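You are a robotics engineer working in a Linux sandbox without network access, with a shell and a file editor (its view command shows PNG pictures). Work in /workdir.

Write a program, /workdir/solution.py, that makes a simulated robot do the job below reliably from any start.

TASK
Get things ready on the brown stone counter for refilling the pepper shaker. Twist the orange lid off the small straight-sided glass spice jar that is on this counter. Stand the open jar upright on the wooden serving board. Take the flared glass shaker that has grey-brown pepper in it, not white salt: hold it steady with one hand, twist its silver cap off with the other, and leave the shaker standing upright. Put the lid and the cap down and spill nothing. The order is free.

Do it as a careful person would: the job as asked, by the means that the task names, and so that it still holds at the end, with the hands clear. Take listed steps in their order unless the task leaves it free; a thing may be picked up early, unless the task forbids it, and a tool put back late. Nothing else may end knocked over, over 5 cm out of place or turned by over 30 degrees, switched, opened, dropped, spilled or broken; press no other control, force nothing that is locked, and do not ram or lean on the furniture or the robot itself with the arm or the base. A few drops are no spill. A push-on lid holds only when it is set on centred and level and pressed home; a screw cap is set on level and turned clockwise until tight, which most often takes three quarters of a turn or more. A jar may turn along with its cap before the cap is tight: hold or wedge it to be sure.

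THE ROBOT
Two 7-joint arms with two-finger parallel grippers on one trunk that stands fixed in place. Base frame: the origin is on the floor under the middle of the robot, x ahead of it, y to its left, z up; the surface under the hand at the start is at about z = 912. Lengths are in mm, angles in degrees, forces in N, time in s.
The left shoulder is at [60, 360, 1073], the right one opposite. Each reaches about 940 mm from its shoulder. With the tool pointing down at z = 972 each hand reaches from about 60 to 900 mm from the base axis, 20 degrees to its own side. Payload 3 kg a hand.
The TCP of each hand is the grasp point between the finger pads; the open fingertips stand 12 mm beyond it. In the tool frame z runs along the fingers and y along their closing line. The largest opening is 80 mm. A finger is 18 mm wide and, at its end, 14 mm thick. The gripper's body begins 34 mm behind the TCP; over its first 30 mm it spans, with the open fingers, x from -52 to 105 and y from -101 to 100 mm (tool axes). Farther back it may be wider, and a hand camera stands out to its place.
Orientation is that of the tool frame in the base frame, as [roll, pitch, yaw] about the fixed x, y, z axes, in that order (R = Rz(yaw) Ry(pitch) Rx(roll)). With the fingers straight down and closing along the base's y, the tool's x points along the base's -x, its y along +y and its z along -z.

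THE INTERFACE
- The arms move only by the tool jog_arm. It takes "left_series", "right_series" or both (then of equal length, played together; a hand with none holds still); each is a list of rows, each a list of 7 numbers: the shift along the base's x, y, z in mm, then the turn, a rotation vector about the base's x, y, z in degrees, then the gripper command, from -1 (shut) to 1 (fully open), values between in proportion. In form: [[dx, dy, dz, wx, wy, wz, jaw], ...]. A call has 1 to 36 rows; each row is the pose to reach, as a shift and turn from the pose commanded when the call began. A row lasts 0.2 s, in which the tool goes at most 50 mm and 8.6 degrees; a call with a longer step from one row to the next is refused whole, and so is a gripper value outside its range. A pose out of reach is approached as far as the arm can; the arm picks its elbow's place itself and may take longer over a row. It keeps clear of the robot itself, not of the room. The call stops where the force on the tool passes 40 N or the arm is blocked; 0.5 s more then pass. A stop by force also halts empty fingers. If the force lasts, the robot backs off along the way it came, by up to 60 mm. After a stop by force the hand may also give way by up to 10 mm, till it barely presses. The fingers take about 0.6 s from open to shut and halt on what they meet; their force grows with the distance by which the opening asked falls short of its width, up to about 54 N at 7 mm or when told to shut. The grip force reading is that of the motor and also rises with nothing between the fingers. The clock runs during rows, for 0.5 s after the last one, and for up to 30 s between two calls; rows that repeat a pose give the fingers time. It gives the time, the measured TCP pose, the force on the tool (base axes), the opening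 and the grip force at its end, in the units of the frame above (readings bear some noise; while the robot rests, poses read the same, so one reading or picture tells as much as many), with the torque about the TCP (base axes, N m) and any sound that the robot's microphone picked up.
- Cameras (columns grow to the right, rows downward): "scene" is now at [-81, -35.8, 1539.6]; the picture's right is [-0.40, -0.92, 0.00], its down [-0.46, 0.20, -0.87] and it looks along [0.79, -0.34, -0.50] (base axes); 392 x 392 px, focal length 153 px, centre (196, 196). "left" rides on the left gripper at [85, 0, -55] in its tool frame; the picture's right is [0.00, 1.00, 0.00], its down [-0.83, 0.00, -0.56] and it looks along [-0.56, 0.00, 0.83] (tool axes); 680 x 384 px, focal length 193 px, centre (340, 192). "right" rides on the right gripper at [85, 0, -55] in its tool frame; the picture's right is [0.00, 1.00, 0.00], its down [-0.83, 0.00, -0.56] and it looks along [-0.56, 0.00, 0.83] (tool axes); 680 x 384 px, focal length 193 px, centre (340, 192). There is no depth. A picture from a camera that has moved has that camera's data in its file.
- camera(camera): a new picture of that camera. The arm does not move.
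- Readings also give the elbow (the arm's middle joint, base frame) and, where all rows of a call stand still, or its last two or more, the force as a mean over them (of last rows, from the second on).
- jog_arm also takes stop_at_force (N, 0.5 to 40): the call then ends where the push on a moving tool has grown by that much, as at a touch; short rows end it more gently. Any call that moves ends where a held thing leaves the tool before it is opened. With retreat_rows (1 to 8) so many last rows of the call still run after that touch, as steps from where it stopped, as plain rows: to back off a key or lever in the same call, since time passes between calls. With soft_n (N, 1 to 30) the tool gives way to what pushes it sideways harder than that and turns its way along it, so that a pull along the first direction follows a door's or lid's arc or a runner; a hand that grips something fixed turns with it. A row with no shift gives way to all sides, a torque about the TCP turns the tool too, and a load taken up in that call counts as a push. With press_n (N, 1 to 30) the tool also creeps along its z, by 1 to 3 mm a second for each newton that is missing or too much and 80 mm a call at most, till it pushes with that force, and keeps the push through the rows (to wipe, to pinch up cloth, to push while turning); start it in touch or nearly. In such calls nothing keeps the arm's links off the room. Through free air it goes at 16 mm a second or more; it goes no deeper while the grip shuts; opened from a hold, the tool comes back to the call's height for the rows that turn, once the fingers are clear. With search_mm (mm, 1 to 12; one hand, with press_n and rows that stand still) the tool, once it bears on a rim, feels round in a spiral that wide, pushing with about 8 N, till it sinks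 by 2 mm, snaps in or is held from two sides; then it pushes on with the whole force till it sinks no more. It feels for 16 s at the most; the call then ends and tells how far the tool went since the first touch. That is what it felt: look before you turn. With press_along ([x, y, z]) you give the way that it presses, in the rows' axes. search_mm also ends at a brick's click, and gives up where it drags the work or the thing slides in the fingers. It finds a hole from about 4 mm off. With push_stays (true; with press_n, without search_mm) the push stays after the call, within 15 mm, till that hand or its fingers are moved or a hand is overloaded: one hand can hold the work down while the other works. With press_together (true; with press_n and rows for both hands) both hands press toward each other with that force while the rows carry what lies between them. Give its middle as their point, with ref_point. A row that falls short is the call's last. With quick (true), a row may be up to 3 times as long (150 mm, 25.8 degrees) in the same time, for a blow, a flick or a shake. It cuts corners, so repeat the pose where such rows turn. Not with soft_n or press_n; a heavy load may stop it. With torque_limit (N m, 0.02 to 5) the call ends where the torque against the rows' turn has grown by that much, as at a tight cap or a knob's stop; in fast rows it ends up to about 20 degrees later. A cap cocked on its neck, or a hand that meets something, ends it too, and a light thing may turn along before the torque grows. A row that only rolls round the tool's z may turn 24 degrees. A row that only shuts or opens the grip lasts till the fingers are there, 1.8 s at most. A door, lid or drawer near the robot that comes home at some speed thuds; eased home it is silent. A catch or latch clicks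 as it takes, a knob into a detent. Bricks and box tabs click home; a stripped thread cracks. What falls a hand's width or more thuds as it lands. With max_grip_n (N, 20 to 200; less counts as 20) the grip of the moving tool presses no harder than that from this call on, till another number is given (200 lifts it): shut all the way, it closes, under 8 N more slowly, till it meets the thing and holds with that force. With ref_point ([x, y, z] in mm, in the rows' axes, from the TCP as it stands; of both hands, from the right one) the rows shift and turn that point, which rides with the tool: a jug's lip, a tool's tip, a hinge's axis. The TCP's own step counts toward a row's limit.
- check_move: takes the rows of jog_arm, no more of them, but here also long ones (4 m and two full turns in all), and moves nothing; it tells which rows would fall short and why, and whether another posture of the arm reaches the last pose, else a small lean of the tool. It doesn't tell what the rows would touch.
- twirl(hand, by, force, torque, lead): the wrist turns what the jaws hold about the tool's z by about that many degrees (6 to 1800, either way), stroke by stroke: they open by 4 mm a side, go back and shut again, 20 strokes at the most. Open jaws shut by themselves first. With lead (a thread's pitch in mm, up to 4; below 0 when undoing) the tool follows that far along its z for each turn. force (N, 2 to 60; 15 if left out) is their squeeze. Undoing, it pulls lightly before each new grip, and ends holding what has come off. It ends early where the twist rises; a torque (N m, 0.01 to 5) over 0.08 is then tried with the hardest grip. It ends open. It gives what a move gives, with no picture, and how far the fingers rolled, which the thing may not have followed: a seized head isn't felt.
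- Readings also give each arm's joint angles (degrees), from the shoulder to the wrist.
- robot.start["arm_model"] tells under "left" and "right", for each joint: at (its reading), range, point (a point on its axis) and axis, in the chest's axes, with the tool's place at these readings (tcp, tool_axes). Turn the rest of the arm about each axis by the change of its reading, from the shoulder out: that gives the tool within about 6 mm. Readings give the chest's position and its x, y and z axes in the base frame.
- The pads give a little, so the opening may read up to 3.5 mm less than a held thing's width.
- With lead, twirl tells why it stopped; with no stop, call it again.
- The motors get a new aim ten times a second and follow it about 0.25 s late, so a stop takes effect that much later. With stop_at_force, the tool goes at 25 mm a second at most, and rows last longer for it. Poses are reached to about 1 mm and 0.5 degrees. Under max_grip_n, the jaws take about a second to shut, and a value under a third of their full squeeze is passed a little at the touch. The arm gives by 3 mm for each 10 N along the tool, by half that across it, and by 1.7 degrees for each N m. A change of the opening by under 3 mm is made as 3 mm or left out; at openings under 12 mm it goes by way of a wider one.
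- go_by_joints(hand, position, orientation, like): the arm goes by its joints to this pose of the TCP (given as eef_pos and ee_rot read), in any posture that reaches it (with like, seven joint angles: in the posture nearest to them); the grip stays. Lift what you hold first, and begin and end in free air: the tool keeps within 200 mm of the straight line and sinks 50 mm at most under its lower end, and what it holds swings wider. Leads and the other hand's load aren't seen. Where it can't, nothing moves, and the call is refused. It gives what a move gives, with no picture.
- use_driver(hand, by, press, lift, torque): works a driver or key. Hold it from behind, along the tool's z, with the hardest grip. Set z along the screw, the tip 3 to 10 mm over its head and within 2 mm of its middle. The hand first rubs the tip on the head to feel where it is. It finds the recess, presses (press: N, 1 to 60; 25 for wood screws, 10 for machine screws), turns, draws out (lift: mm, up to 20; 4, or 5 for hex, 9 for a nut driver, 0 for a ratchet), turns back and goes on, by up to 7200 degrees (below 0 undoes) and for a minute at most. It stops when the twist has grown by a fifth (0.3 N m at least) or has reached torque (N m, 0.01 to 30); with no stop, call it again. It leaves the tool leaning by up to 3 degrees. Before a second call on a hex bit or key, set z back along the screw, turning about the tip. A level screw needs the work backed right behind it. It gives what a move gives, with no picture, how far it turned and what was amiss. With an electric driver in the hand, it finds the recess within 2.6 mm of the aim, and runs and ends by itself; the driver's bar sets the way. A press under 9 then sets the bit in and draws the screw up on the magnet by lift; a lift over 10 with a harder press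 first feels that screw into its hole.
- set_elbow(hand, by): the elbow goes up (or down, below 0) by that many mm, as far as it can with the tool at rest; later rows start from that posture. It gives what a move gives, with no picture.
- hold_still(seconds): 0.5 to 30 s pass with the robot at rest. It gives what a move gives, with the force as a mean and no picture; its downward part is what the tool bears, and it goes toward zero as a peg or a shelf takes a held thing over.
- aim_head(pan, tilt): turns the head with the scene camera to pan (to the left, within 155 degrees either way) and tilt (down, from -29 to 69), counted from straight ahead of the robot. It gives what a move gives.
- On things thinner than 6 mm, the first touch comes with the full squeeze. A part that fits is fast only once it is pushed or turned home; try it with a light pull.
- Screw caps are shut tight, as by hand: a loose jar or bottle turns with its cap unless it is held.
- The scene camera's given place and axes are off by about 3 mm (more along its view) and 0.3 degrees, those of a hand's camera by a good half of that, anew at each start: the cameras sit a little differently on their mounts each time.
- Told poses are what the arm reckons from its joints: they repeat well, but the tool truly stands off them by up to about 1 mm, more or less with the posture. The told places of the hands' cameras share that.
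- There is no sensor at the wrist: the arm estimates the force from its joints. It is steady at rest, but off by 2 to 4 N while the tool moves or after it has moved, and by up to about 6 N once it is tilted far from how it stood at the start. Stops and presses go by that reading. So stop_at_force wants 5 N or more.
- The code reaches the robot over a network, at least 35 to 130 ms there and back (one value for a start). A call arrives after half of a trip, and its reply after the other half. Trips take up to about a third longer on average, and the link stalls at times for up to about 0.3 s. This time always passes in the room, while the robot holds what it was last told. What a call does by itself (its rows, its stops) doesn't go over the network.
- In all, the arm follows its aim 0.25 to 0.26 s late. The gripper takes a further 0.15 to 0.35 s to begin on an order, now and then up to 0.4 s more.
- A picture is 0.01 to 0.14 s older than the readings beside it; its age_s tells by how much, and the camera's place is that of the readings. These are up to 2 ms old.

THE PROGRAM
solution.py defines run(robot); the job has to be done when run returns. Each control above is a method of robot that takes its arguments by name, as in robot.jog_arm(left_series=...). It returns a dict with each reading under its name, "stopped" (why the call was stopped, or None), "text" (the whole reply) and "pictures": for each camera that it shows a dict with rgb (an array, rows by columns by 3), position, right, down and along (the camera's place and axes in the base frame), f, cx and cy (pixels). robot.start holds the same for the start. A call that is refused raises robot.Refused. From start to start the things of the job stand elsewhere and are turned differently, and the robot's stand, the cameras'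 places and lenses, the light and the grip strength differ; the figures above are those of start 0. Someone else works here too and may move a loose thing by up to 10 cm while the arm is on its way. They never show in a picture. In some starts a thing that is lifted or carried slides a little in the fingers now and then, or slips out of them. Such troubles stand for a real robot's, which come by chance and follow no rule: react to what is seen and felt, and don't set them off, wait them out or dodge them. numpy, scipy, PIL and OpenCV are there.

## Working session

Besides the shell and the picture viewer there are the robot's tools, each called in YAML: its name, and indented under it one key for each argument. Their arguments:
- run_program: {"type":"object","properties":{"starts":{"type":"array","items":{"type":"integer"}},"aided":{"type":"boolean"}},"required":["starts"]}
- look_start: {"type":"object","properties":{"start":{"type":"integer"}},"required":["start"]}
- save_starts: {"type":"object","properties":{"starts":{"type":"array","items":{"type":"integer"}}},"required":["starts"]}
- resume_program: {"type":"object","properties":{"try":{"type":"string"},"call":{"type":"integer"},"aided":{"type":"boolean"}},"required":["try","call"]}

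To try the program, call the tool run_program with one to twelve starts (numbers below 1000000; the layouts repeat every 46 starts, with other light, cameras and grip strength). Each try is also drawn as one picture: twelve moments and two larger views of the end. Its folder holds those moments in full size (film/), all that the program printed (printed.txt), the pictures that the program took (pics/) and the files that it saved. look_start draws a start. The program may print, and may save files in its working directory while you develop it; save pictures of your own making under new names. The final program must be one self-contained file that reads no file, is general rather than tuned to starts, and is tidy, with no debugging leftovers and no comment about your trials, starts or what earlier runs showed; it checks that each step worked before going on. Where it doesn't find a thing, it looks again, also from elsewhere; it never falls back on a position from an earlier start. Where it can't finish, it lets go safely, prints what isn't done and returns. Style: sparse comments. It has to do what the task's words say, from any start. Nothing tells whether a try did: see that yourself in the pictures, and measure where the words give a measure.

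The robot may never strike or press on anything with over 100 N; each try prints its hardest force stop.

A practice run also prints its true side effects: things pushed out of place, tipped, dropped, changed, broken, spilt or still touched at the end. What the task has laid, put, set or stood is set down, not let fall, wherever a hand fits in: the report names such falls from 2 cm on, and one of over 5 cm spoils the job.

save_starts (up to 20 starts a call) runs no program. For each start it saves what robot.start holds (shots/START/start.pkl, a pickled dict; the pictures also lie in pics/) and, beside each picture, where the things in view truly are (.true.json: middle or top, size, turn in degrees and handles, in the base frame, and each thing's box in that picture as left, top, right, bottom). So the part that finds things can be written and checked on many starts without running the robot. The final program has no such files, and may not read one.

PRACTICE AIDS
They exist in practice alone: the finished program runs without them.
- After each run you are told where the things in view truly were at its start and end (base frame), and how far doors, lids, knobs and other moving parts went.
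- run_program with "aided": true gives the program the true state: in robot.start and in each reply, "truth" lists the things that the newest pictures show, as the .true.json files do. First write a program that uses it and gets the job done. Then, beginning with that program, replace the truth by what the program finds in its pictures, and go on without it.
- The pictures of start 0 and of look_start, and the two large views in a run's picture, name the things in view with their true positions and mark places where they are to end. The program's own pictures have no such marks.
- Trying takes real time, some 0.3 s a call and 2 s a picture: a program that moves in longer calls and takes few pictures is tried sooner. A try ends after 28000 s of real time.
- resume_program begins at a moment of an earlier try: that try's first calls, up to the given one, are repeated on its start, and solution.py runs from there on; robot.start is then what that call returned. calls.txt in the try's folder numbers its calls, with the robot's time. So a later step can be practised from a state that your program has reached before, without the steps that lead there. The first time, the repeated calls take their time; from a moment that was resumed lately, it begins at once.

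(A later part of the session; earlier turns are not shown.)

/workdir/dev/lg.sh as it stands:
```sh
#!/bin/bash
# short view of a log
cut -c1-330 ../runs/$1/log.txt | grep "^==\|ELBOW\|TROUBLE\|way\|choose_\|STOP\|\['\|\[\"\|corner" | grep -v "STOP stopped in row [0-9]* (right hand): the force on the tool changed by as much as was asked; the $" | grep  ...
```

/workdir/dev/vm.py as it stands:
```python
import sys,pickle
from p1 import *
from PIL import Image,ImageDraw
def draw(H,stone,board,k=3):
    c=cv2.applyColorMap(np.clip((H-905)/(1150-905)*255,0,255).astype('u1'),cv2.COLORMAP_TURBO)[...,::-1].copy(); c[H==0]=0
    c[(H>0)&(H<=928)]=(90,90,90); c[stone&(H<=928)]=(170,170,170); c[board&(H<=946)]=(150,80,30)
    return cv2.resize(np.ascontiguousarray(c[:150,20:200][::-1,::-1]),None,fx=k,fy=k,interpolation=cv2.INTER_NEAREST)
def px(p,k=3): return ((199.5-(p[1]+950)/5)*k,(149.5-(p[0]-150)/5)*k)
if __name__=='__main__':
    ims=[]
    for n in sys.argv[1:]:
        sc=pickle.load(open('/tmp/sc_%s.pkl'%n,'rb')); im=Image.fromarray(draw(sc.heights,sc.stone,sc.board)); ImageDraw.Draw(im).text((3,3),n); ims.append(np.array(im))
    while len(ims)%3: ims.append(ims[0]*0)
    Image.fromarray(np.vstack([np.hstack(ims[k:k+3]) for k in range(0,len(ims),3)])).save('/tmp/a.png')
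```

```bash
cd /workdir/dev; (python tp3.py $(seq 0 22) > /tmp/tpA.txt 2>&1 &) ; python tp3.py $(seq 23 45) > /tmp/tpB.txt 2>&1; sleep 20; cat /tmp/tpA.txt /tmp/tpB.txt | cut -c1-200 | awk 'length>0' | grep -c . ; grep TROUBLE /tmp/tpA.txt /tmp/tpB.txt
```

```text
92
```

```bash
cd /workdir/dev; cat /tmp/tpA.txt /tmp/tpB.txt | python -c "
import sys,re
for l in sys.stdin:
    v=[int(x) for x in re.findall(r'(?:hand | r|in )(-?\d+)',l)]; ld=[int(x) for x in re.findall(r'load (-?\d+)',l)]; z=[int(x) for x in re.findall(r' z (\d+)',l)]; fr=int(re.findall(r'free (\d+)',l)[0])
    if min(v)<12 or min(ld)<4 or max(z)>40 or fr<33: print(l.strip()[:210])
"
```

```text
0 lid hold 47,-210,28 c14 g 50,0 r28 in 28 | hand 26 load 26 z 7 | cov hand 10 load 7 r28 | back 150,-10 r24 in 28 | hand 21 load 8 z 36 r28 free 28 13s
4 cap hold 47,-210,28 c9 g 10,0 r28 in 28 | hand 28 load -6 z 7 | cov hand 15 load 16 r28 | back 0,0 r28 in 28 | hand 28 load 19 z 7 r28 free 59 away 121 24s
6 lid hold 49,-180,26 c8 g 50,0 r28 in 28 | hand 28 load 26 z 7 | cov hand 7 load 28 r22 | back -30,0 r24 in 28 | hand 19 load 6 z 36 r28 free 45 10s
8 lid hold 47,-210,28 c11 g 20,0 r28 in 28 | hand 28 load 26 z 7 | cov hand 20 load 7 r28 | back 150,-20 r24 in 28 | hand 28 load 6 z 36 r28 free 28 11s
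12 lid hold 47,-210,28 c12 g 10,0 r28 in 28 | hand 28 load 11 z 7 | cov hand 9 load 14 r9 | back -30,0 r24 in 28 | hand 20 load 11 z 36 r28 free 44 10s
15 lid hold 47,-210,28 c1 g 20,0 r28 in 28 | hand 28 load 26 z 7 | cov hand 4 load 7 r10 | back -30,0 r24 in 28 | hand 26 load 12 z 36 r28 free 47 10s
16 cap hold 45,-230,30 c10 g 30,0 r28 in 28 | hand 28 load -6 z 7 | cov hand 14 load 12 r28 | back 0,0 r28 in 28 | hand 28 load 19 z 7 r28 free 112 away 98 11s
18 cap hold 47,-210,28 c29 g -20,0 r28 in 28 | hand 28 load 3 z 7 | cov hand 15 load 16 r28 | back 0,0 r28 in 28 | hand 14 load 9 z 7 r28 free 62 away 58 15s
22 lid hold 47,-210,28 c18 g 30,0 r28 in 28 | hand 28 load 21 z 7 | cov hand 6 load 7 r28 | back 150,-20 r24 in 28 | hand 19 load 6 z 36 r26 free 28 10s
24 lid hold 47,-210,28 c12 g 40,0 r28 in 28 | hand 28 load 11 z 7 | cov hand 9 load 28 r28 | back -30,0 r24 in 28 | hand 20 load 10 z 36 r26 free 31 13s
25 lid hold 47,-210,28 c5 g 30,0 r28 in 28 | hand 28 load 26 z 7 | cov hand 16 load 8 r28 | back 150,-20 r24 in 28 | hand 19 load 8 z 36 r28 free 28 12s
26 lid hold 47,-210,28 c24 g 30,0 r28 in 28 | hand 24 load 21 z 7 | cov hand 20 load 14 r28 | back -20,-10 r22 in 25 | hand 19 load 10 z 36 r28 free 31 23s
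31 lid hold 47,-210,28 c6 g 30,0 r28 in 28 | hand 28 load 26 z 7 | cov hand 20 load 14 r28 | back 0,-20 r17 in 28 | hand 22 load 8 z 36 r28 free 28 11s
33 lid hold 47,-210,28 c3 g -40,0 r28 in 28 | hand 28 load 1 z 7 | cov hand 14 load 28 r28 | back -40,0 r22 in 28 | hand 20 load 14 z 36 r28 free 47 10s
37 lid hold 47,-210,28 c17 g 40,0 r28 in 28 | hand 28 load 16 z 7 | cov hand 17 load 7 r28 | back 150,-20 r24 in 28 | hand 28 load 8 z 36 r28 free 28 8s
42 lid hold 47,-210,28 c2 g 20,0 r28 in 28 | hand 28 load 26 z 7 | cov hand 20 load 14 r28 | back 150,-20 r24 in 28 | hand 28 load 6 z 66 r25 free 42 7s
43 lid hold 47,-210,28 c23 g 30,0 r28 in 28 | hand 28 load 18 z 7 | cov hand 19 load 8 r28 | back 150,-20 r24 in 28 | hand 22 load 8 z 36 r28 free 28 18s
44 lid hold 47,-210,28 c12 g 30,0 r28 in 28 | hand 28 load 18 z 7 | cov hand 20 load 7 r28 | back 150,-10 r24 in 28 | hand 28 load 10 z 36 r28 free 31 10s
45 lid hold 47,-210,28 c9 g 30,0 r28 in 28 | hand 28 load 26 z 7 | cov hand 17 load 14 r28 | back 150,-20 r24 in 28 | hand 19 load 8 z 36 r28 free 28 10s
```

run_program:
  starts: [3,34,36,11,14,12,16,17,22,42,45,26]
  aided: true

```text
start 3: the program ran to its end; ended at 536 s after 352 calls; force stops 0; side effects: pepper was pushed out of place; picture: runs/021_start3/film.png
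truly, at the start (base frame, mm): spice jar middle [573.0, -162.0, 962.0], turned 7.0 degrees; wooden serving board middle [654.0, -365.0, 922.0], turned 126.0 degrees; pepper shaker middle [650.0, -617.0, 961.0], turned 16.0 degrees; stone counter spray trigger middle [581.0, -578.0, 1123.0], turned to -0.0 degrees (shut 0.0, open 24.0); stone counter spray bottle middle [540.0, -584.0, 1034.0], turned -172.0 degrees; lid middle [573.0, -162.0, 1006.0], turned 7.0 degrees; blue sponge middle [379.0, -697.0, 991.0]; pepper shaker cap middle [650.0, -617.0, 1007.0], turned 16.0 degrees; blue sponge middle [359.0, -708.0, 961.0]; salt shaker cap middle [625.0, -285.0, 1027.0], turned 125.0 degrees; clear plastic tub middle [355.0, -700.0, 962.0], turned -88.0 degrees; blue sponge middle [375.0, -694.0, 931.0]; salt shaker middle [625.0, -285.0, 981.0], turned 125.0 degrees; paper towel roll middle [448.0, -910.0, 1082.0], turned -90.0 degrees; tealight middle [675.0, -442.0, 944.0], turned 125.0 degrees; glass tealight holder middle [675.0, -442.0, 945.0], turned 125.0 degrees
truly, at the end (base frame, mm): spice jar middle [610.0, -365.0, 982.0], turned 81.0 degrees; wooden serving board middle [654.0, -365.0, 922.0], turned 126.0 degrees; pepper shaker middle [463.0, -211.0, 961.0], turned -129.0 degrees; pepper shaker cap middle [463.0, -211.0, 1007.0], turned -129.0 degrees; lid middle [475.0, -418.0, 921.0], turned -93.0 degrees; salt shaker cap middle [625.0, -285.0, 1027.0], turned 125.0 degrees; salt shaker middle [625.0, -285.0, 981.0], turned 125.0 degrees
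truly, parts that move: stone counter spray trigger turns from 0 (shut) to 24 (open) degrees: -0 at the start, -0 to -0 on the way, -0 at the end; kettle whistle cap turns from 0 (shut) to 70 (open) degrees: -0 at the start, -0 to -0 on the way, -0 at the end; right front knob turns from 0 (shut) to 300 (open) degrees: 0 at the start, 0 to 0 on the way, 0 at the end; right rear knob turns from 0 (shut) to 300 (open) degrees: 0 at the start, 0 to 0 on the way, 0 at the end; warming zone knob turns from 0 (shut) to 300 (open) degrees: 0 at the start, 0 to 0 on the way, 0 at the end; top counter drawer slides from 0 (shut) to 420 (open) mm: 0 at the start, 0 to 0 on the way, 0 at the end; pepper mill top turns from 0 (shut) to 360 (open) degrees: 0 at the start, 0 to 0 on the way, 0 at the end
Setback: the left hand was held up
Setback: the left hand was held up
Stopped: the right hand was held up
Not done: the pepper shaker isn't open

start 34: the program ran to its end; ended at 530 s after 350 calls; force stops 0; side effects: none; picture: runs/021_start34/film.png
truly, at the start (base frame, mm): spice jar middle [579.0, -396.0, 962.0], turned 107.0 degrees; wooden serving board middle [618.0, -164.0, 922.0], turned -15.0 degrees; pepper shaker middle [640.0, -550.0, 961.0], turned -10.0 degrees; tealight middle [554.0, -117.0, 944.0], turned -17.0 degrees; glass tealight holder middle [554.0, -117.0, 945.0], turned -17.0 degrees; stone counter spray trigger middle [531.0, -578.0, 1123.0], turned to -0.0 degrees (shut 0.0, open 24.0); tealight middle [567.0, -182.0, 943.0], turned 53.0 degrees; glass tealight holder middle [567.0, -182.0, 945.0], turned -17.0 degrees; stone counter spray bottle middle [490.0, -583.0, 1034.0], turned -172.0 degrees; salt shaker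 cap middle [690.0, -209.0, 1027.0], turned -17.0 degrees; lid middle [579.0, -396.0, 1006.0], turned 107.0 degrees; kettle whistle cap middle [750.0, 77.0, 1045.0], turned to -0.0 degrees (shut 0.0, open 70.0); salt shaker middle [690.0, -209.0, 981.0], turned -17.0 degrees; blue sponge middle [329.0, -697.0, 991.0]; blue sponge middle [309.0, -708.0, 961.0]; clear plastic tub middle [305.0, -700.0, 962.0], turned -88.0 degrees
truly, at the end (base frame, mm): spice jar middle [509.0, -159.0, 982.0], turned 107.0 degrees; wooden serving board middle [618.0, -164.0, 922.0], turned -15.0 degrees; pepper shaker middle [640.0, -530.0, 961.0], turned -20.0 degrees; stone counter spray trigger middle [531.0, -578.0, 1123.0], turned to -0.0 degrees (shut 0.0, open 24.0); stone counter spray bottle middle [490.0, -583.0, 1034.0], turned -172.0 degrees; pepper shaker cap middle [436.0, -416.0, 919.0], turned -54.0 degrees; black serving spoon middle [855.0, -298.0, 1098.0], turned -169.0 degrees; tealight middle [554.0, -117.0, 944.0], turned -17.0 degrees; glass tealight holder middle [554.0, -117.0, 945.0], turned -17.0 degrees; tealight middle [567.0, -182.0, 943.0], turned 53.0 degrees; glass tealight holder middle [567.0, -182.0, 945.0], turned -17.0 degrees; salt shaker cap middle [690.0, -209.0, 1027.0], turned -17.0 degrees; lid middle [576.0, -310.0, 921.0], turned 39.0 degrees; black nylon turner middle [888.0, -332.0, 1079.0], turned -155.0 degrees; cream silicone spatula middle [862.0, -247.0, 1075.0], turned -147.0 degrees; salt shaker middle [690.0, -209.0, 981.0], turned -17.0 degrees
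truly, parts that move: stone counter spray trigger turns from 0 (shut) to 24 (open) degrees: -0 at the start, -0 to -0 on the way, -0 at the end; kettle whistle cap turns from 0 (shut) to 70 (open) degrees: -0 at the start, -0 to -0 on the way, -0 at the end; right front knob turns from 0 (shut) to 300 (open) degrees: 0 at the start, 0 to 0 on the way, 0 at the end; top counter drawer slides from 0 (shut) to 420 (open) mm: 0 at the start, 0 to 0 on the way, 0 at the end; pepper mill top turns from 0 (shut) to 360 (open) degrees: 0 at the start, 0 to 0 on the way, 0 at the end
Done: the open jar stands on the board, the open shaker on the counter.

start 36: the program ran to its end; ended at 803 s after 632 calls; force stops 0; side effects: pepper tipped; spilled 3 ml or g; pepper was pushed out of place; pepper was dropped, not set down; something was spilt; picture: runs/021_start36/film.png
truly, at the start (base frame, mm): spice jar middle [413.0, -45.0, 962.0], turned -41.0 degrees; wooden serving board middle [578.0, -222.0, 922.0], turned -158.0 degrees; pepper shaker middle [599.0, -496.0, 961.0], turned 122.0 degrees; stone counter spray trigger middle [531.0, -578.0, 1123.0], turned to -0.0 degrees (shut 0.0, open 24.0); stone counter spray bottle middle [490.0, -583.0, 1034.0], turned -172.0 degrees; kettle whistle cap middle [750.0, 77.0, 1045.0], turned to -0.0 degrees (shut 0.0, open 70.0); lid middle [413.0, -45.0, 1006.0], turned -41.0 degrees; pepper shaker cap middle [599.0, -496.0, 1007.0], turned 122.0 degrees; kettle lid middle [750.0, 200.0, 1062.0], turned -90.0 degrees; salt shaker cap middle [494.0, -231.0, 1027.0], turned -159.0 degrees; stovetop kettle middle [750.0, 182.0, 1050.0], turned -90.0 degrees; blue sponge middle [329.0, -697.0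, 991.0]; tealight middle [608.0, -176.0, 943.0], turned -89.0 degrees; glass tealight holder middle [608.0, -176.0, 945.0], turned -159.0 degrees; cream silicone spatula middle [862.0, -161.0, 1075.0], turned -147.0 degrees; salt shaker middle [494.0, -231.0, 981.0], turned -159.0 degrees
truly, at the end (base frame, mm): spice jar middle [584.0, -241.0, 982.0], turned -16.0 degrees; wooden serving board middle [578.0, -222.0, 922.0], turned -158.0 degrees; pepper shaker middle [255.0, 251.0, 25.0], turned 117.0 degrees; stone counter spray trigger middle [531.0, -578.0, 1123.0], turned to -0.0 degrees (shut 0.0, open 24.0); stone counter spray bottle middle [490.0, -583.0, 1034.0], turned -172.0 degrees; salt shaker middle [494.0, -231.0, 981.0], turned -159.0 degrees; salt shaker cap middle [494.0, -231.0, 1027.0], turned -159.0 degrees; lid middle [544.0, -65.0, 921.0], turned -161.0 degrees; tealight middle [608.0, -176.0, 943.0], turned -89.0 degrees; glass tealight holder middle [608.0, -176.0, 945.0], turned -159.0 degrees; blue sponge middle [329.0, -697.0, 991.0]; tealight middle [657.0, -220.0, 944.0], turned -159.0 degrees; glass tealight holder middle [657.0, -220.0, 945.0], turned -159.0 degrees; black serving spoon middle [855.0, -212.0, 1098.0], turned -169.0 degrees; blue sponge middle [309.0, -708.0, 961.0]; blue sponge middle [325.0, -694.0, 931.0]
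truly, parts that move: stone counter spray trigger turns from 0 (shut) to 24 (open) degrees: -0 at the start, -0 to -0 on the way, -0 at the end; kettle whistle cap turns from 0 (shut) to 70 (open) degrees: -0 at the start, -0 to -0 on the way, -0 at the end; top counter drawer slides from 0 (shut) to 420 (open) mm: 0 at the start, 0 to 0 on the way, 0 at the end; pepper mill top turns from 0 (shut) to 360 (open) degrees: 0 at the start, 0 to 0 on the way, 0 at the end; cookbook back half turns from 172 (shut) to 0 (open) degrees: -0 at the start, -0 to -0 on the way, -0 at the end
Setback: the open pepper shaker isn't to be found
Setback: the pepper shaker isn't to be found
Setback: the pepper shaker isn't to be found
Not done: the pepper shaker isn't in its place

start 11: the program ran to its end; ended at 506 s after 349 calls; force stops 0; side effects: none; picture: runs/021_start11/film.png
truly, at the start (base frame, mm): spice jar middle [435.0, -195.0, 962.0], turned -146.0 degrees; wooden serving board middle [625.0, -214.0, 922.0], turned 105.0 degrees; pepper shaker middle [373.0, -551.0, 961.0], turned 54.0 degrees; pepper shaker cap middle [373.0, -551.0, 1007.0], turned 54.0 degrees; salt shaker cap middle [627.0, -129.0, 1027.0], turned 104.0 degrees; stone counter spray bottle middle [490.0, -583.0, 1034.0], turned -172.0 degrees; lid middle [435.0, -195.0, 1006.0], turned -146.0 degrees; blue sponge middle [329.0, -697.0, 991.0]; salt shaker middle [627.0, -129.0, 981.0], turned 104.0 degrees; blue sponge middle [309.0, -708.0, 961.0]; clear plastic tub middle [305.0, -700.0, 962.0], turned -88.0 degrees; kettle whistle cap middle [750.0, 77.0, 1045.0], turned to -0.0 degrees (shut 0.0, open 70.0); blue sponge middle [325.0, -694.0, 931.0];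 paper towel roll middle [398.0, -910.0, 1082.0], turned -90.0 degrees; kettle lid middle [750.0, 200.0, 1062.0], turned -90.0 degrees; tealight middle [667.0, -249.0, 943.0], turned 174.0 degrees
truly, at the end (base frame, mm): spice jar middle [596.0, -225.0, 982.0], turned 176.0 degrees; wooden serving board middle [625.0, -214.0, 922.0], turned 105.0 degrees; pepper shaker middle [361.0, -550.0, 961.0], turned -8.0 degrees; stone counter spray trigger middle [531.0, -578.0, 1123.0], turned to -0.0 degrees (shut 0.0, open 24.0); stone counter spray bottle middle [490.0, -583.0, 1034.0], turned -172.0 degrees; lid middle [480.0, -319.0, 921.0], turned 172.0 degrees; pepper shaker cap middle [470.0, -415.0, 919.0], turned -1.0 degrees; black serving spoon middle [828.0, -246.0, 1098.0], turned -169.0 degrees; tealight middle [618.0, -293.0, 944.0], turned 104.0 degrees; glass tealight holder middle [618.0, -293.0, 945.0], turned 104.0 degrees; tealight middle [667.0, -249.0, 943.0], turned 174.0 degrees; black nylon turner middle [861.0, -280.0, 1079.0], turned -155.0 degrees; glass tealight holder middle [667.0, -249.0, 945.0], turned 104.0 degrees; cream silicone spatula middle [835.0, -195.0, 1075.0], turned -147.0 degrees; grey turner middle [894.0, -287.0, 1086.0], turned -155.0 degrees; salt shaker cap middle [627.0, -129.0, 1027.0], turned 104.0 degrees
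truly, parts that move: kettle whistle cap turns from 0 (shut) to 70 (open) degrees: -0 at the start, -0 to -0 on the way, -0 at the end; stone counter spray trigger turns from 0 (shut) to 24 (open) degrees: -0 at the start, -0 to -0 on the way, -0 at the end; top counter drawer slides from 0 (shut) to 420 (open) mm: 0 at the start, 0 to 0 on the way, 0 at the end
Done: the open jar stands on the board, the open shaker on the counter.

start 14: the program ran to its end; ended at 502 s after 347 calls; force stops 0; side effects: none; picture: runs/021_start14/film.png
truly, at the start (base frame, mm): spice jar middle [396.0, -267.0, 962.0], turned 173.0 degrees; wooden serving board middle [599.0, -353.0, 922.0], turned 74.0 degrees; pepper shaker middle [409.0, -498.0, 961.0], turned 167.0 degrees; stone counter spray trigger middle [481.0, -578.0, 1123.0], turned to -0.0 degrees (shut 0.0, open 24.0); pepper shaker cap middle [409.0, -498.0, 1007.0], turned 167.0 degrees; stone counter spray bottle middle [440.0, -583.0, 1034.0], turned -172.0 degrees; kettle whistle cap middle [700.0, 77.0, 1045.0], turned to -0.0 degrees (shut 0.0, open 70.0); lid middle [396.0, -267.0, 1006.0], turned 173.0 degrees; tealight middle [551.0, -416.0, 944.0], turned 72.0 degrees; glass tealight holder middle [551.0, -416.0, 945.0], turned 72.0 degrees; salt shaker cap middle [645.0, -282.0, 1027.0], turned 72.0 degrees; tealight middle [616.0, -405.0, 943.0], turned 142.0 degrees; glass tealight holder middle [616.0, -405.0, 945.0], turned 72.0 degrees; kettle lid middle [700.0, 200.0, 1062.0], turned -90.0 degrees; stovetop kettle middle [700.0, 182.0, 1050.0], turned -90.0 degrees; blue sponge middle [279.0, -697.0, 991.0]
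truly, at the end (base frame, mm): spice jar middle [570.0, -325.0, 982.0], turned -177.0 degrees; wooden serving board middle [599.0, -353.0, 922.0], turned 74.0 degrees; pepper shaker middle [399.0, -479.0, 961.0], turned 128.0 degrees; stone counter spray trigger middle [481.0, -578.0, 1123.0], turned to -0.0 degrees (shut 0.0, open 24.0); lid middle [489.0, -200.0, 921.0], turned 127.0 degrees; pepper shaker cap middle [450.0, -350.0, 919.0], turned -3.0 degrees; stone counter spray bottle middle [440.0, -583.0, 1034.0], turned -172.0 degrees; salt shaker cap middle [645.0, -282.0, 1027.0], turned 72.0 degrees; tealight middle [551.0, -416.0, 944.0], turned 72.0 degrees; glass tealight holder middle [551.0, -416.0, 945.0], turned 72.0 degrees; tealight middle [616.0, -405.0, 943.0], turned 142.0 degrees; glass tealight holder middle [616.0, -405.0, 945.0], turned 72.0 degrees; black serving spoon middle [805.0, -305.0, 1098.0], turned -169.0 degrees; salt shaker middle [645.0, -282.0, 981.0], turned 72.0 degrees; black nylon turner middle [838.0, -339.0, 1079.0], turned -155.0 degrees; cream silicone spatula middle [812.0, -254.0, 1075.0], turned -147.0 degrees
truly, parts that move: stone counter spray trigger turns from 0 (shut) to 24 (open) degrees: -0 at the start, -0 to -0 on the way, -0 at the end; kettle whistle cap turns from 0 (shut) to 70 (open) degrees: -0 at the start, -0 to -0 on the way, -0 at the end; top counter drawer slides from 0 (shut) to 420 (open) mm: 0 at the start, 0 to 0 on the way, 0 at the end; right front knob turns from 0 (shut) to 300 (open) degrees: 0 at the start, 0 to 0 on the way, 0 at the end; right page weight turns from 0 (shut) to 250 (open) degrees: -0 at the start, -0 to -0 on the way, -0 at the end; cookbook back half turns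 from 172 (shut) to 0 (open) degrees: -0 at the start, -0 to -0 on the way, -0 at the end
Done: the open jar stands on the board, the open shaker on the counter.

start 12: the program ran to its end; ended at 540 s after 366 calls; force stops 0; side effects: none; picture: runs/021_start12/film.png
truly, at the start (base frame, mm): spice jar middle [354.0, -328.0, 962.0], turned 83.0 degrees; wooden serving board middle [563.0, -260.0, 922.0], turned -118.0 degrees; pepper shaker middle [389.0, -525.0, 961.0], turned -112.0 degrees; stone counter spray trigger middle [481.0, -628.0, 1123.0], turned to -0.0 degrees (shut 0.0, open 24.0); pepper shaker cap middle [389.0, -525.0, 1007.0], turned -112.0 degrees; lid middle [354.0, -328.0, 1006.0], turned 83.0 degrees; salt shaker cap middle [503.0, -320.0, 1027.0], turned -120.0 degrees; kettle whistle cap middle [700.0, 27.0, 1045.0], turned to -0.0 degrees (shut 0.0, open 70.0); tealight middle [557.0, -206.0, 943.0], turned -50.0 degrees; glass tealight holder middle [557.0, -206.0, 945.0], turned -120.0 degrees; stone counter spray bottle middle [440.0, -633.0, 1034.0], turned -172.0 degrees; tealight middle [623.0, -208.0, 944.0], turned -120.0 degrees; glass tealight holder middle [623.0, -208.0, 945.0], turned -120.0 degrees; salt shaker middle [503.0, -320.0, 981.0], turned -120.0 degrees; kettle lid middle [700.0, 150.0, 1062.0], turned -90.0 degrees; stovetop kettle middle [700.0, 132.0, 1050.0], turned -90.0 degrees
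truly, at the end (base frame, mm): spice jar middle [520.0, -250.0, 982.0], turned 158.0 degrees; wooden serving board middle [563.0, -260.0, 922.0], turned -118.0 degrees; pepper shaker middle [385.0, -516.0, 961.0], turned -147.0 degrees; stone counter spray trigger middle [481.0, -628.0, 1123.0], turned to -0.0 degrees (shut 0.0, open 24.0); salt shaker cap middle [503.0, -320.0, 1027.0], turned -120.0 degrees; stone counter spray bottle middle [440.0, -633.0, 1034.0], turned -172.0 degrees; salt shaker middle [503.0, -320.0, 981.0], turned -120.0 degrees; pepper shaker cap middle [524.0, -504.0, 919.0], turned 12.0 degrees; black serving spoon middle [805.0, -338.0, 1098.0], turned -169.0 degrees; tealight middle [557.0, -206.0, 943.0], turned -50.0 degrees; glass tealight holder middle [557.0, -206.0, 945.0], turned -120.0 degrees; lid middle [455.0, -455.0, 921.0], turned -84.0 degrees; black nylon turner middle [838.0, -372.0, 1079.0], turned -155.0 degrees; cream silicone spatula middle [812.0, -287.0, 1075.0], turned -147.0 degrees; tealight middle [623.0, -208.0, 944.0], turned -120.0 degrees; glass tealight holder middle [623.0, -208.0, 945.0], turned -120.0 degrees
truly, parts that move: stone counter spray trigger turns from 0 (shut) to 24 (open) degrees: -0 at the start, -0 to -0 on the way, -0 at the end; kettle whistle cap turns from 0 (shut) to 70 (open) degrees: -0 at the start, -0 to -0 on the way, -0 at the end; top counter drawer slides from 0 (shut) to 420 (open) mm: 0 at the start, 0 to 0 on the way, 0 at the end; right front knob turns from 0 (shut) to 300 (open) degrees: 0 at the start, 0 to 0 on the way, 0 at the end; right rear knob turns from 0 (shut) to 300 (open) degrees: 0 at the start, 0 to 0 on the way, 0 at the end
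Done: the open jar stands on the board, the open shaker on the counter.

start 16: the program ran to its end; ended at 716 s after 554 calls; force stops 0; side effects: none; picture: runs/021_start16/film.png
truly, at the start (base frame, mm): spice jar middle [405.0, -47.0, 962.0], turned 121.0 degrees; wooden serving board middle [688.0, -220.0, 922.0], turned -88.0 degrees; pepper shaker middle [393.0, -164.0, 961.0], turned -88.0 degrees; lid middle [405.0, -47.0, 1006.0], turned 121.0 degrees; pepper shaker cap middle [393.0, -164.0, 1007.0], turned -88.0 degrees; stone counter spray trigger middle [531.0, -578.0, 1123.0], turned to -0.0 degrees (shut 0.0, open 24.0); salt shaker cap middle [666.0, -302.0, 1027.0], turned -90.0 degrees; kettle whistle cap middle [750.0, 77.0, 1045.0], turned to -0.0 degrees (shut 0.0, open 70.0); stone counter spray bottle middle [490.0, -583.0, 1034.0], turned -172.0 degrees; kettle lid middle [750.0, 200.0, 1062.0], turned -90.0 degrees; salt shaker middle [666.0, -302.0, 981.0], turned -90.0 degrees; black serving spoon middle [802.0, -246.0, 1098.0], turned -169.0 degrees; steel whisk middle [846.0, -167.0, 1069.0], turned -155.0 degrees; stovetop kettle middle [750.0, 182.0, 1050.0], turned -90.0 degrees; cream silicone spatula middle [809.0, -195.0, 1075.0], turned -147.0 degrees; tealight middle [656.0, -176.0, 943.0], turned -20.0 degrees
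truly, at the end (base frame, mm): spice jar middle [636.0, -111.0, 982.0], turned 136.0 degrees; wooden serving board middle [688.0, -220.0, 922.0], turned -89.0 degrees; pepper shaker middle [490.0, -191.0, 961.0], turned -93.0 degrees; stone counter spray trigger middle [531.0, -578.0, 1123.0], turned to -0.0 degrees (shut 0.0, open 24.0); salt shaker cap middle [666.0, -302.0, 1027.0], turned -90.0 degrees; stone counter spray bottle middle [490.0, -583.0, 1034.0], turned -172.0 degrees; pepper shaker cap middle [497.0, -314.0, 919.0], turned -123.0 degrees; lid middle [435.0, -417.0, 921.0], turned 72.0 degrees; black serving spoon middle [802.0, -246.0, 1098.0], turned -169.0 degrees; salt shaker middle [666.0, -302.0, 981.0], turned -90.0 degrees; black nylon turner middle [835.0, -280.0, 1079.0], turned -155.0 degrees; grey turner middle [868.0, -287.0, 1086.0], turned -155.0 degrees; cream silicone spatula middle [809.0, -195.0, 1075.0], turned -147.0 degrees; wooden turner middle [891.0, -282.0, 1081.0], turned -155.0 degrees; steel whisk middle [846.0, -167.0, 1069.0], turned -155.0 degrees; dark brown spatula middle [828.0, -174.0, 1074.0], turned -99.0 degrees
truly, parts that move: stone counter spray trigger turns from 0 (shut) to 24 (open) degrees: -0 at the start, -0 to -0 on the way, -0 at the end; kettle whistle cap turns from 0 (shut) to 70 (open) degrees: -0 at the start, -0 to -0 on the way, -0 at the end; pepper mill top turns from 0 (shut) to 360 (open) degrees: 0 at the start, 0 to 0 on the way, 0 at the end; top counter drawer slides from 0 (shut) to 420 (open) mm: 0 at the start, 0 to 0 on the way, 0 at the end; cookbook back half turns from 172 (shut) to 0 (open) degrees: -0 at the start, -0 to -0 on the way, -0 at the end; right page weight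 turns from 0 (shut) to 250 (open) degrees: -0 at the start, -0 to -0 on the way, -0 at the end
Setback: the pepper shaker isn't to be found
Setback: there is no room for the hand at the open pepper shaker
Setback: the pepper shaker isn't to be found
Not done: the pepper shaker isn't in its place

start 17: the program ran to its end; ended at 530 s after 346 calls; force stops 0; side effects: none; picture: runs/021_start17/film.png
truly, at the start (base frame, mm): spice jar middle [463.0, -299.0, 962.0], turned 20.0 degrees; wooden serving board middle [724.0, -220.0, 922.0], turned -88.0 degrees; pepper shaker middle [644.0, -490.0, 961.0], turned -176.0 degrees; stone counter spray trigger middle [581.0, -578.0, 1123.0], turned to -0.0 degrees (shut 0.0, open 24.0); stone counter spray bottle middle [540.0, -583.0, 1034.0], turned -172.0 degrees; lid middle [463.0, -299.0, 1006.0], turned 20.0 degrees; blue sponge middle [379.0, -697.0, 991.0]; pepper shaker cap middle [644.0, -490.0, 1007.0], turned -176.0 degrees; blue sponge middle [359.0, -708.0, 961.0]; clear plastic tub middle [355.0, -700.0, 962.0], turned -88.0 degrees; kettle whistle cap middle [800.0, 77.0, 1045.0], turned to -0.0 degrees (shut 0.0, open 70.0); blue sponge middle [375.0, -694.0, 931.0]; tealight middle [692.0, -176.0, 943.0], turned -20.0 degrees; glass tealight holder middle [692.0, -176.0, 945.0], turned -90.0 degrees; cream silicone spatula middle [845.0, -195.0, 1075.0], turned -147.0 degrees; salt shaker cap middle [702.0, -302.0, 1027.0], turned -90.0 degrees
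truly, at the end (base frame, mm): spice jar middle [675.0, -110.0, 982.0], turned 25.0 degrees; wooden serving board middle [724.0, -220.0, 922.0], turned -89.0 degrees; pepper shaker middle [656.0, -495.0, 961.0], turned -146.0 degrees; stone counter spray trigger middle [581.0, -578.0, 1123.0], turned to -0.0 degrees (shut 0.0, open 24.0); salt shaker cap middle [702.0, -302.0, 1027.0], turned -90.0 degrees; stone counter spray bottle middle [540.0, -583.0, 1034.0], turned -172.0 degrees; black serving spoon middle [838.0, -246.0, 1098.0], turned -169.0 degrees; salt shaker middle [702.0, -302.0, 981.0], turned -90.0 degrees; lid middle [484.0, -414.0, 921.0], turned -25.0 degrees; black nylon turner middle [871.0, -280.0, 1079.0], turned -155.0 degrees; grey turner middle [904.0, -287.0, 1086.0], turned -155.0 degrees; pepper shaker cap middle [581.0, -274.0, 919.0], turned 58.0 degrees; cream silicone spatula middle [845.0, -195.0, 1075.0], turned -147.0 degrees; wooden turner middle [927.0, -282.0, 1081.0], turned -155.0 degrees; steel whisk middle [882.0, -167.0, 1069.0], turned -155.0 degrees; dark brown spatula middle [864.0, -174.0, 1074.0], turned -99.0 degrees
truly, parts that move: stone counter spray trigger turns from 0 (shut) to 24 (open) degrees: -0 at the start, -0 to -0 on the way, -0 at the end; kettle whistle cap turns from 0 (shut) to 70 (open) degrees: -0 at the start, -0 to -0 on the way, -0 at the end; top counter drawer slides from 0 (shut) to 420 (open) mm: 0 at the start, 0 to 0 on the way, 0 at the end; pepper mill top turns from 0 (shut) to 360 (open) degrees: 0 at the start, 0 to 0 on the way, 0 at the end
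Done: the open jar stands on the board, the open shaker on the counter.

start 22: the program ran to its end; ended at 497 s after 347 calls; force stops 0; side effects: none; picture: runs/021_start22/film.png
truly, at the start (base frame, mm): spice jar middle [511.0, -53.0, 962.0], turned 71.0 degrees; wooden serving board middle [741.0, -252.0, 922.0], turned -88.0 degrees; pepper shaker middle [598.0, -255.0, 961.0], turned -103.0 degrees; pepper shaker cap middle [598.0, -255.0, 1007.0], turned -103.0 degrees; stone counter spray trigger middle [531.0, -578.0, 1123.0], turned to -0.0 degrees (shut 0.0, open 24.0); lid middle [511.0, -53.0, 1006.0], turned 71.0 degrees; salt shaker cap middle [719.0, -334.0, 1027.0], turned -90.0 degrees; stone counter spray bottle middle [490.0, -583.0, 1034.0], turned -172.0 degrees; salt shaker middle [719.0, -334.0, 981.0], turned -90.0 degrees; kettle whistle cap middle [750.0, 77.0, 1045.0], turned to -0.0 degrees (shut 0.0, open 70.0); black serving spoon middle [855.0, -278.0, 1098.0], turned -169.0 degrees; kettle lid middle [750.0, 200.0, 1062.0], turned -90.0 degrees; tealight middle [709.0, -208.0, 943.0], turned -20.0 degrees; glass tealight holder middle [709.0, -208.0, 945.0], turned -90.0 degrees; cream silicone spatula middle [862.0, -227.0, 1075.0], turned -147.0 degrees; stovetop kettle middle [750.0, 182.0, 1050.0], turned -90.0 degrees
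truly, at the end (base frame, mm): spice jar middle [694.0, -149.0, 982.0], turned 76.0 degrees; wooden serving board middle [741.0, -252.0, 922.0], turned -89.0 degrees; pepper shaker middle [590.0, -255.0, 961.0], turned -98.0 degrees; stone counter spray trigger middle [531.0, -578.0, 1123.0], turned to -0.0 degrees (shut 0.0, open 24.0); salt shaker cap middle [719.0, -334.0, 1027.0], turned -90.0 degrees; stone counter spray bottle middle [490.0, -583.0, 1034.0], turned -172.0 degrees; lid middle [499.0, -325.0, 921.0], turned -26.0 degrees; pepper shaker cap middle [434.0, -416.0, 919.0], turned -151.0 degrees; salt shaker middle [719.0, -334.0, 981.0], turned -90.0 degrees; black serving spoon middle [855.0, -278.0, 1098.0], turned -169.0 degrees; black nylon turner middle [888.0, -312.0, 1079.0], turned -155.0 degrees; cream silicone spatula middle [862.0, -227.0, 1075.0], turned -147.0 degrees; grey turner middle [921.0, -319.0, 1086.0], turned -155.0 degrees; tealight middle [709.0, -208.0, 943.0], turned -20.0 degrees; glass tealight holder middle [709.0, -208.0, 945.0], turned -90.0 degrees; wooden turner middle [944.0, -314.0, 1081.0], turned -155.0 degrees
truly, parts that move: stone counter spray trigger turns from 0 (shut) to 24 (open) degrees: -0 at the start, -0 to -0 on the way, -0 at the end; kettle whistle cap turns from 0 (shut) to 70 (open) degrees: -0 at the start, -0 to -0 on the way, -0 at the end; pepper mill top turns from 0 (shut) to 360 (open) degrees: 0 at the start, 0 to 0 on the way, 0 at the end; right front knob turns from 0 (shut) to 300 (open) degrees: 0 at the start, 0 to 0 on the way, 0 at the end; top counter drawer slides from 0 (shut) to 420 (open) mm: 0 at the start, 0 to 0 on the way, 0 at the end; cookbook back half turns from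 172 (shut) to 0 (open) degrees: -0 at the start, -0 to -0 on the way, -0 at the end; right page weight turns from 0 (shut) to 250 (open) degrees: -0 at the start, -0 to -0 on the way, -0 at the end
Done: the open jar stands on the board, the open shaker on the counter.

start 42: the program ran to its end; ended at 614 s after 458 calls; force stops 0; side effects: none; picture: runs/021_start42/film.png
truly, at the start (base frame, mm): spice jar middle [474.0, -231.0, 962.0], turned -8.0 degrees; wooden serving board middle [791.0, -238.0, 922.0], turned -89.0 degrees; pepper shaker middle [509.0, -525.0, 961.0], turned -28.0 degrees; stone counter spray trigger middle [581.0, -628.0, 1123.0], turned to -0.0 degrees (shut 0.0, open 24.0); lid middle [474.0, -231.0, 1006.0], turned -8.0 degrees; pepper shaker cap middle [509.0, -525.0, 1007.0], turned -28.0 degrees; stone counter spray bottle middle [540.0, -634.0, 1034.0], turned -172.0 degrees; kettle whistle cap middle [800.0, 27.0, 1045.0], turned to -0.0 degrees (shut 0.0, open 70.0); blue sponge middle [379.0, -747.0, 991.0]; tealight middle [759.0, -194.0, 943.0], turned -20.0 degrees; glass tealight holder middle [759.0, -194.0, 945.0], turned -90.0 degrees; salt shaker cap middle [769.0, -320.0, 1027.0], turned -90.0 degrees; blue sponge middle [359.0, -758.0, 961.0]; clear plastic tub middle [355.0, -750.0, 962.0], turned -88.0 degrees; blue sponge middle [375.0, -744.0, 931.0]; tealight middle [817.0, -163.0, 944.0], turned -90.0 degrees
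truly, at the end (base frame, mm): spice jar middle [738.0, -135.0, 982.0], turned -21.0 degrees; wooden serving board middle [791.0, -238.0, 922.0], turned -89.0 degrees; pepper shaker middle [509.0, -525.0, 961.0], turned -58.0 degrees; stone counter spray trigger middle [581.0, -628.0, 1123.0], turned to -0.0 degrees (shut 0.0, open 24.0); stone counter spray bottle middle [540.0, -634.0, 1034.0], turned -172.0 degrees; salt shaker cap middle [769.0, -320.0, 1027.0], turned -90.0 degrees; pepper shaker cap middle [565.0, -386.0, 919.0], turned -58.0 degrees; lid middle [560.0, -306.0, 921.0], turned -49.0 degrees; salt shaker middle [769.0, -320.0, 981.0], turned -90.0 degrees; blue sponge middle [379.0, -747.0, 991.0]; black serving spoon middle [905.0, -264.0, 1098.0], turned -169.0 degrees; blue sponge middle [359.0, -758.0, 961.0]; blue sponge middle [375.0, -744.0, 931.0]; clear plastic tub middle [355.0, -750.0, 962.0], turned -88.0 degrees; black nylon turner middle [938.0, -298.0, 1079.0], turned -155.0 degrees; pepper mill top middle [976.0, -660.0, 1040.0], turned to 0.0 degrees (shut 0.0, open 360.0)
truly, parts that move: stone counter spray trigger turns from 0 (shut) to 24 (open) degrees: -0 at the start, -0 to -0 on the way, -0 at the end; kettle whistle cap turns from 0 (shut) to 70 (open) degrees: -0 at the start, -0 to -0 on the way, -0 at the end; pepper mill top turns from 0 (shut) to 360 (open) degrees: 0 at the start, 0 to 0 on the way, 0 at the end; right front knob turns from 0 (shut) to 300 (open) degrees: 0 at the start, 0 to 0 on the way, 0 at the end; top counter drawer slides from 0 (shut) to 420 (open) mm: 0 at the start, 0 to 0 on the way, 0 at the end
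Done: the open jar stands on the board, the open shaker on the counter.

start 45: the program ran to its end; ended at 527 s after 361 calls; force stops 0; side effects: none; picture: runs/021_start45/film.png
truly, at the start (base frame, mm): spice jar middle [486.0, -124.0, 962.0], turned 106.0 degrees; wooden serving board middle [791.0, -306.0, 922.0], turned -88.0 degrees; pepper shaker middle [620.0, -372.0, 961.0], turned -35.0 degrees; stone counter spray trigger middle [581.0, -628.0, 1123.0], turned to -0.0 degrees (shut 0.0, open 24.0); stone counter spray bottle middle [540.0, -633.0, 1034.0], turned -172.0 degrees; lid middle [486.0, -124.0, 1006.0], turned 106.0 degrees; kettle whistle cap middle [800.0, 27.0, 1045.0], turned to -0.0 degrees (shut 0.0, open 70.0); kettle lid middle [800.0, 150.0, 1062.0], turned -90.0 degrees; pepper shaker cap middle [620.0, -372.0, 1007.0], turned -35.0 degrees; blue sponge middle [379.0, -747.0, 991.0]; stovetop kettle middle [800.0, 132.0, 1050.0], turned -90.0 degrees; blue sponge middle [359.0, -758.0, 961.0]; clear plastic tub middle [355.0, -750.0, 962.0], turned -88.0 degrees; blue sponge middle [375.0, -744.0, 931.0]; salt shaker cap middle [769.0, -388.0, 1027.0], turned -90.0 degrees; right front knob middle [977.0, 1.0, 1127.0], turned to 0.0 degrees (shut 0.0, open 300.0)
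truly, at the end (base frame, mm): spice jar middle [745.0, -200.0, 982.0], turned 106.0 degrees; wooden serving board middle [791.0, -306.0, 922.0], turned -89.0 degrees; pepper shaker middle [625.0, -374.0, 961.0], turned -40.0 degrees; stone counter spray trigger middle [581.0, -628.0, 1123.0], turned to -0.0 degrees (shut 0.0, open 24.0); salt shaker cap middle [769.0, -388.0, 1027.0], turned -90.0 degrees; stone counter spray bottle middle [540.0, -633.0, 1034.0], turned -172.0 degrees; salt shaker middle [769.0, -388.0, 981.0], turned -90.0 degrees; black serving spoon middle [905.0, -332.0, 1098.0], turned -169.0 degrees; pepper shaker cap middle [546.0, -405.0, 919.0], turned -86.0 degrees; lid middle [595.0, -169.0, 921.0], turned 71.0 degrees; black nylon turner middle [938.0, -366.0, 1079.0], turned -155.0 degrees; cream silicone spatula middle [912.0, -281.0, 1075.0], turned -147.0 degrees; grey turner middle [971.0, -373.0, 1086.0], turned -155.0 degrees; tealight middle [759.0, -262.0, 943.0], turned -20.0 degrees; glass tealight holder middle [759.0, -262.0, 945.0], turned -90.0 degrees; wooden turner middle [994.0, -368.0, 1081.0], turned -155.0 degrees
truly, parts that move: stone counter spray trigger turns from 0 (shut) to 24 (open) degrees: -0 at the start, -0 to -0 on the way, -0 at the end; kettle whistle cap turns from 0 (shut) to 70 (open) degrees: -0 at the start, -0 to -0 on the way, -0 at the end; right front knob turns from 0 (shut) to 300 (open) degrees: 0 at the start, 0 to 0 on the way, 0 at the end; pepper mill top turns from 0 (shut) to 360 (open) degrees: 0 at the start, 0 to 0 on the way, 0 at the end; right rear knob turns from 0 (shut) to 300 (open) degrees: 0 at the start, 0 to 0 on the way, 0 at the end; top counter drawer slides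 from 0 (shut) to 420 (open) mm: 0 at the start, 0 to 0 on the way, 0 at the end
Done: the open jar stands on the board, the open shaker on the counter.

start 26: the program ran to its end; ended at 522 s after 345 calls; force stops 0; side effects: none; picture: runs/021_start26/film.png
truly, at the start (base frame, mm): spice jar middle [660.0, -72.0, 962.0], turned -120.0 degrees; wooden serving board middle [791.0, -179.0, 922.0], turned -88.0 degrees; pepper shaker middle [622.0, -268.0, 961.0], turned 122.0 degrees; pepper shaker cap middle [622.0, -268.0, 1007.0], turned 122.0 degrees; stone counter spray trigger middle [581.0, -578.0, 1123.0], turned to -0.0 degrees (shut 0.0, open 24.0); kettle whistle cap middle [800.0, 77.0, 1045.0], turned to -0.0 degrees (shut 0.0, open 70.0); kettle lid middle [800.0, 200.0, 1062.0], turned -90.0 degrees; lid middle [660.0, -72.0, 1006.0], turned -120.0 degrees; stone counter spray bottle middle [540.0, -583.0, 1034.0], turned -172.0 degrees; stovetop kettle middle [800.0, 182.0, 1050.0], turned -90.0 degrees; salt shaker cap middle [769.0, -261.0, 1027.0], turned -90.0 degrees; salt shaker middle [769.0, -261.0, 981.0], turned -90.0 degrees; right rear knob middle [977.0, 124.0, 1127.0], turned to 0.0 degrees (shut 0.0, open 300.0); right front knob middle [977.0, 51.0, 1127.0], turned to 0.0 degrees (shut 0.0, open 300.0); warming zone knob middle [977.0, 197.0, 1127.0], turned to 0.0 degrees (shut 0.0, open 300.0); tealight middle [759.0, -135.0, 943.0], turned -20.0 degrees
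truly, at the end (base frame, mm): spice jar middle [742.0, -71.0, 982.0], turned -120.0 degrees; wooden serving board middle [791.0, -179.0, 922.0], turned -89.0 degrees; pepper shaker middle [627.0, -270.0, 961.0], turned 127.0 degrees; stone counter spray trigger middle [581.0, -578.0, 1123.0], turned to -0.0 degrees (shut 0.0, open 24.0); stone counter spray bottle middle [540.0, -583.0, 1034.0], turned -172.0 degrees; salt shaker cap middle [769.0, -261.0, 1027.0], turned -90.0 degrees; pepper shaker cap middle [540.0, -320.0, 919.0], turned 91.0 degrees; lid middle [488.0, -416.0, 921.0], turned -171.0 degrees; salt shaker middle [769.0, -261.0, 981.0], turned -90.0 degrees; black serving spoon middle [905.0, -205.0, 1098.0], turned -169.0 degrees; black nylon turner middle [938.0, -239.0, 1079.0], turned -155.0 degrees; blue sponge middle [379.0, -697.0, 991.0]; pepper mill top middle [976.0, -610.0, 1040.0], turned to 0.0 degrees (shut 0.0, open 360.0); grey turner middle [971.0, -246.0, 1086.0], turned -155.0 degrees; cream silicone spatula middle [912.0, -154.0, 1075.0], turned -147.0 degrees
truly, parts that move: stone counter spray trigger turns from 0 (shut) to 24 (open) degrees: -0 at the start, -0 to -0 on the way, -0 at the end; kettle whistle cap turns from 0 (shut) to 70 (open) degrees: -0 at the start, -0 to -0 on the way, -0 at the end; right rear knob turns from 0 (shut) to 300 (open) degrees: 0 at the start, 0 to 0 on the way, 0 at the end; right front knob turns from 0 (shut) to 300 (open) degrees: 0 at the start, 0 to 0 on the way, 0 at the end; warming zone knob turns from 0 (shut) to 300 (open) degrees: 0 at the start, 0 to 0 on the way, 0 at the end; pepper mill top turns from 0 (shut) to 360 (open) degrees: 0 at the start, 0 to 0 on the way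, 0 at the end; top counter drawer slides from 0 (shut) to 420 (open) mm: 0 at the start, 0 to 0 on the way, 0 at the end
Done: the open jar stands on the board, the open shaker on the counter.
```

```bash
cd /workdir/dev; grep -n "take_over open pepper" ../runs/021_start36/log.txt; sed -n '/take_over open pepper/,$p' ../runs/021_start36/log.txt | head -42 | cut -c1-250
```

```text
249:== take_over open pepper shaker
== take_over open pepper shaker
   choose_grasp [ 407.7 -158.8 1004.   0.   0. ] room 28 0.0s
   way [[755, -85, 1060, -15, 0], [408, -159, 1060, 0, 0]] room 18 0.0s
271 t 469.2 R [407.4, -158.8, 1059.7] yaw -0 w 79.6 g 0.0 F [-0.7, 1.3, 0.3] swing -142 | w 55.8  
   ELBOW 272 swing -142 -> swing -62
273 t 472.2 R [407.7, -159.0, 1059.7] yaw -0 w 47.6 g 0.1 F [-2.3, -1.0, -0.1] swing -62 | w 55.8  
274 t 475.2 R [407.9, -158.8, 1003.6] yaw -0 w 47.6 g 0.1 F [-3.7, 1.1, 1.5] swing -52 | w 55.8  
275 t 477.3 R [407.9, -159.1, 1003.8] yaw -0 w 34.4 g 53.1 F [-3.8, 0.8, 1.4] swing -52 | w 55.8  
276 t 478.9 L [406.7, -159.8, 945.1] yaw 11 w 79.8 g 0.0 F [3.7, -2.1, -0.2] q [ -49  -53  112  126 -118   37 -175] | w 34.4  
277 t 482.6 L [229.6, -189.5, 945.3] yaw -28 w 79.8 g 0.0 F [6.2, -0.5, 1.8] q [ -26  -48  111  134 -107   41 -185] | w 34.4  
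== shift open pepper shaker
   choose_spot [ 605. -480. 1004.  0.  0.] room 28 0.2s
   way [[408, -159, 1011, 0, 0], [414, -166, 1040, 0, 0], [414, -334, 1040, 0, 0], [414, -358, 1011, 0, 0], [462, -406, 1011, 0, 0], [582, -442, 1011, 0, 0], [605, -480, 1011, 0, 0]] room 17 0.0s
== carry
   TRUTH 278 pepper shaker [ 407. -159.  968.    1.]
278 t 488.1 R [407.4, -159.2, 1010.7] yaw -0 w 34.4 g 52.9 F [-2.5, 1.3, -2.7] swing -54 | w 79.8  
   TRUTH 279 pepper shaker [265. -75. 411.  18.]
279 t 490.3 R [413.8, -166.6, 1039.8] yaw -0 w 7.4 g 0.0 F [-1.2, 2.7, -2.8] swing -59 | w 79.8 STOP stopped in row 7 (right hand): the held thing left the tool; the commanded pose is now the 
== set_down
   TRUTH 280 pepper shaker [270. 201.  26. 100.]
280 t 491.3 R [413.8, -166.5, 1039.7] yaw -0 w 0.0 g 35.9 F [-1.0, 2.8, -2.9] swing -58 | w 79.8  ['heard: thud']
   TRUTH 281 pepper shaker [255. 250.  25. 100.]
281 t 493.1 R [413.8, -166.5, 1039.7] yaw -0 w 79.6 g 0.0 F [-1.1, 2.8, -2.9] swing -58 | w 79.8  
== search open pepper shaker
== survey
   ELBOW 292 swing -109 -> swing -87
   ELBOW 295 swing -107 -> swing -83
   ELBOW 300 swing -120 -> swing -51
   corner [ 367.5 -485. ] {'open spice jar': array([ 585.5, -241.8, 1032. ]), 'lid': array([545.6, -65.1, 930. ]), 'open pepper shaker': array([ 413.8, -166.6, 1012. ]), 'cap': array([754.9, -85. , 927. ])}
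   whereabouts None  0.1s
== survey
   ELBOW 373 swing -117 -> swing -28
   corner [ 367.5 -485. ] {'open spice jar': array([ 585.5, -241.8, 1032. ]), 'lid': array([545.6, -65.1, 930. ]), 'open pepper shaker': array([ 413.8, -166.6, 1012. ]), 'cap': array([754.9, -85. , 927. ])}
   whereabouts None  0.1s
   TROUBLE in search the open pepper shaker isn't to be found
   TROUBLE in shift the open pepper shaker isn't to be found
   TROUBLE in attend the open pepper shaker isn't to be found
== let_go
422 t 627.9 R [547.7, -475.4, 1240.2] yaw 0 w 79.6 g 0.0 F [-1.4, 2.3, -1.0] swing -40 | w 79.8  
423 t 629.1 R [547.7, -475.4, 1240.2] yaw 0 w 79.6 g 0.1 F [-1.4, 2.2, -1.0] swing -40 | w 79.8  
== survey
   corner [ 367.5 -485. ] {'open spice jar': array([ 585.5, -241.8, 1032. ]), 'lid': array([545.6, -65.1, 930. ]), 'open pepper shaker': array([ 413.8, -166.6, 1012. ]), 'cap': array([754.9, -85. , 927. ])}
```

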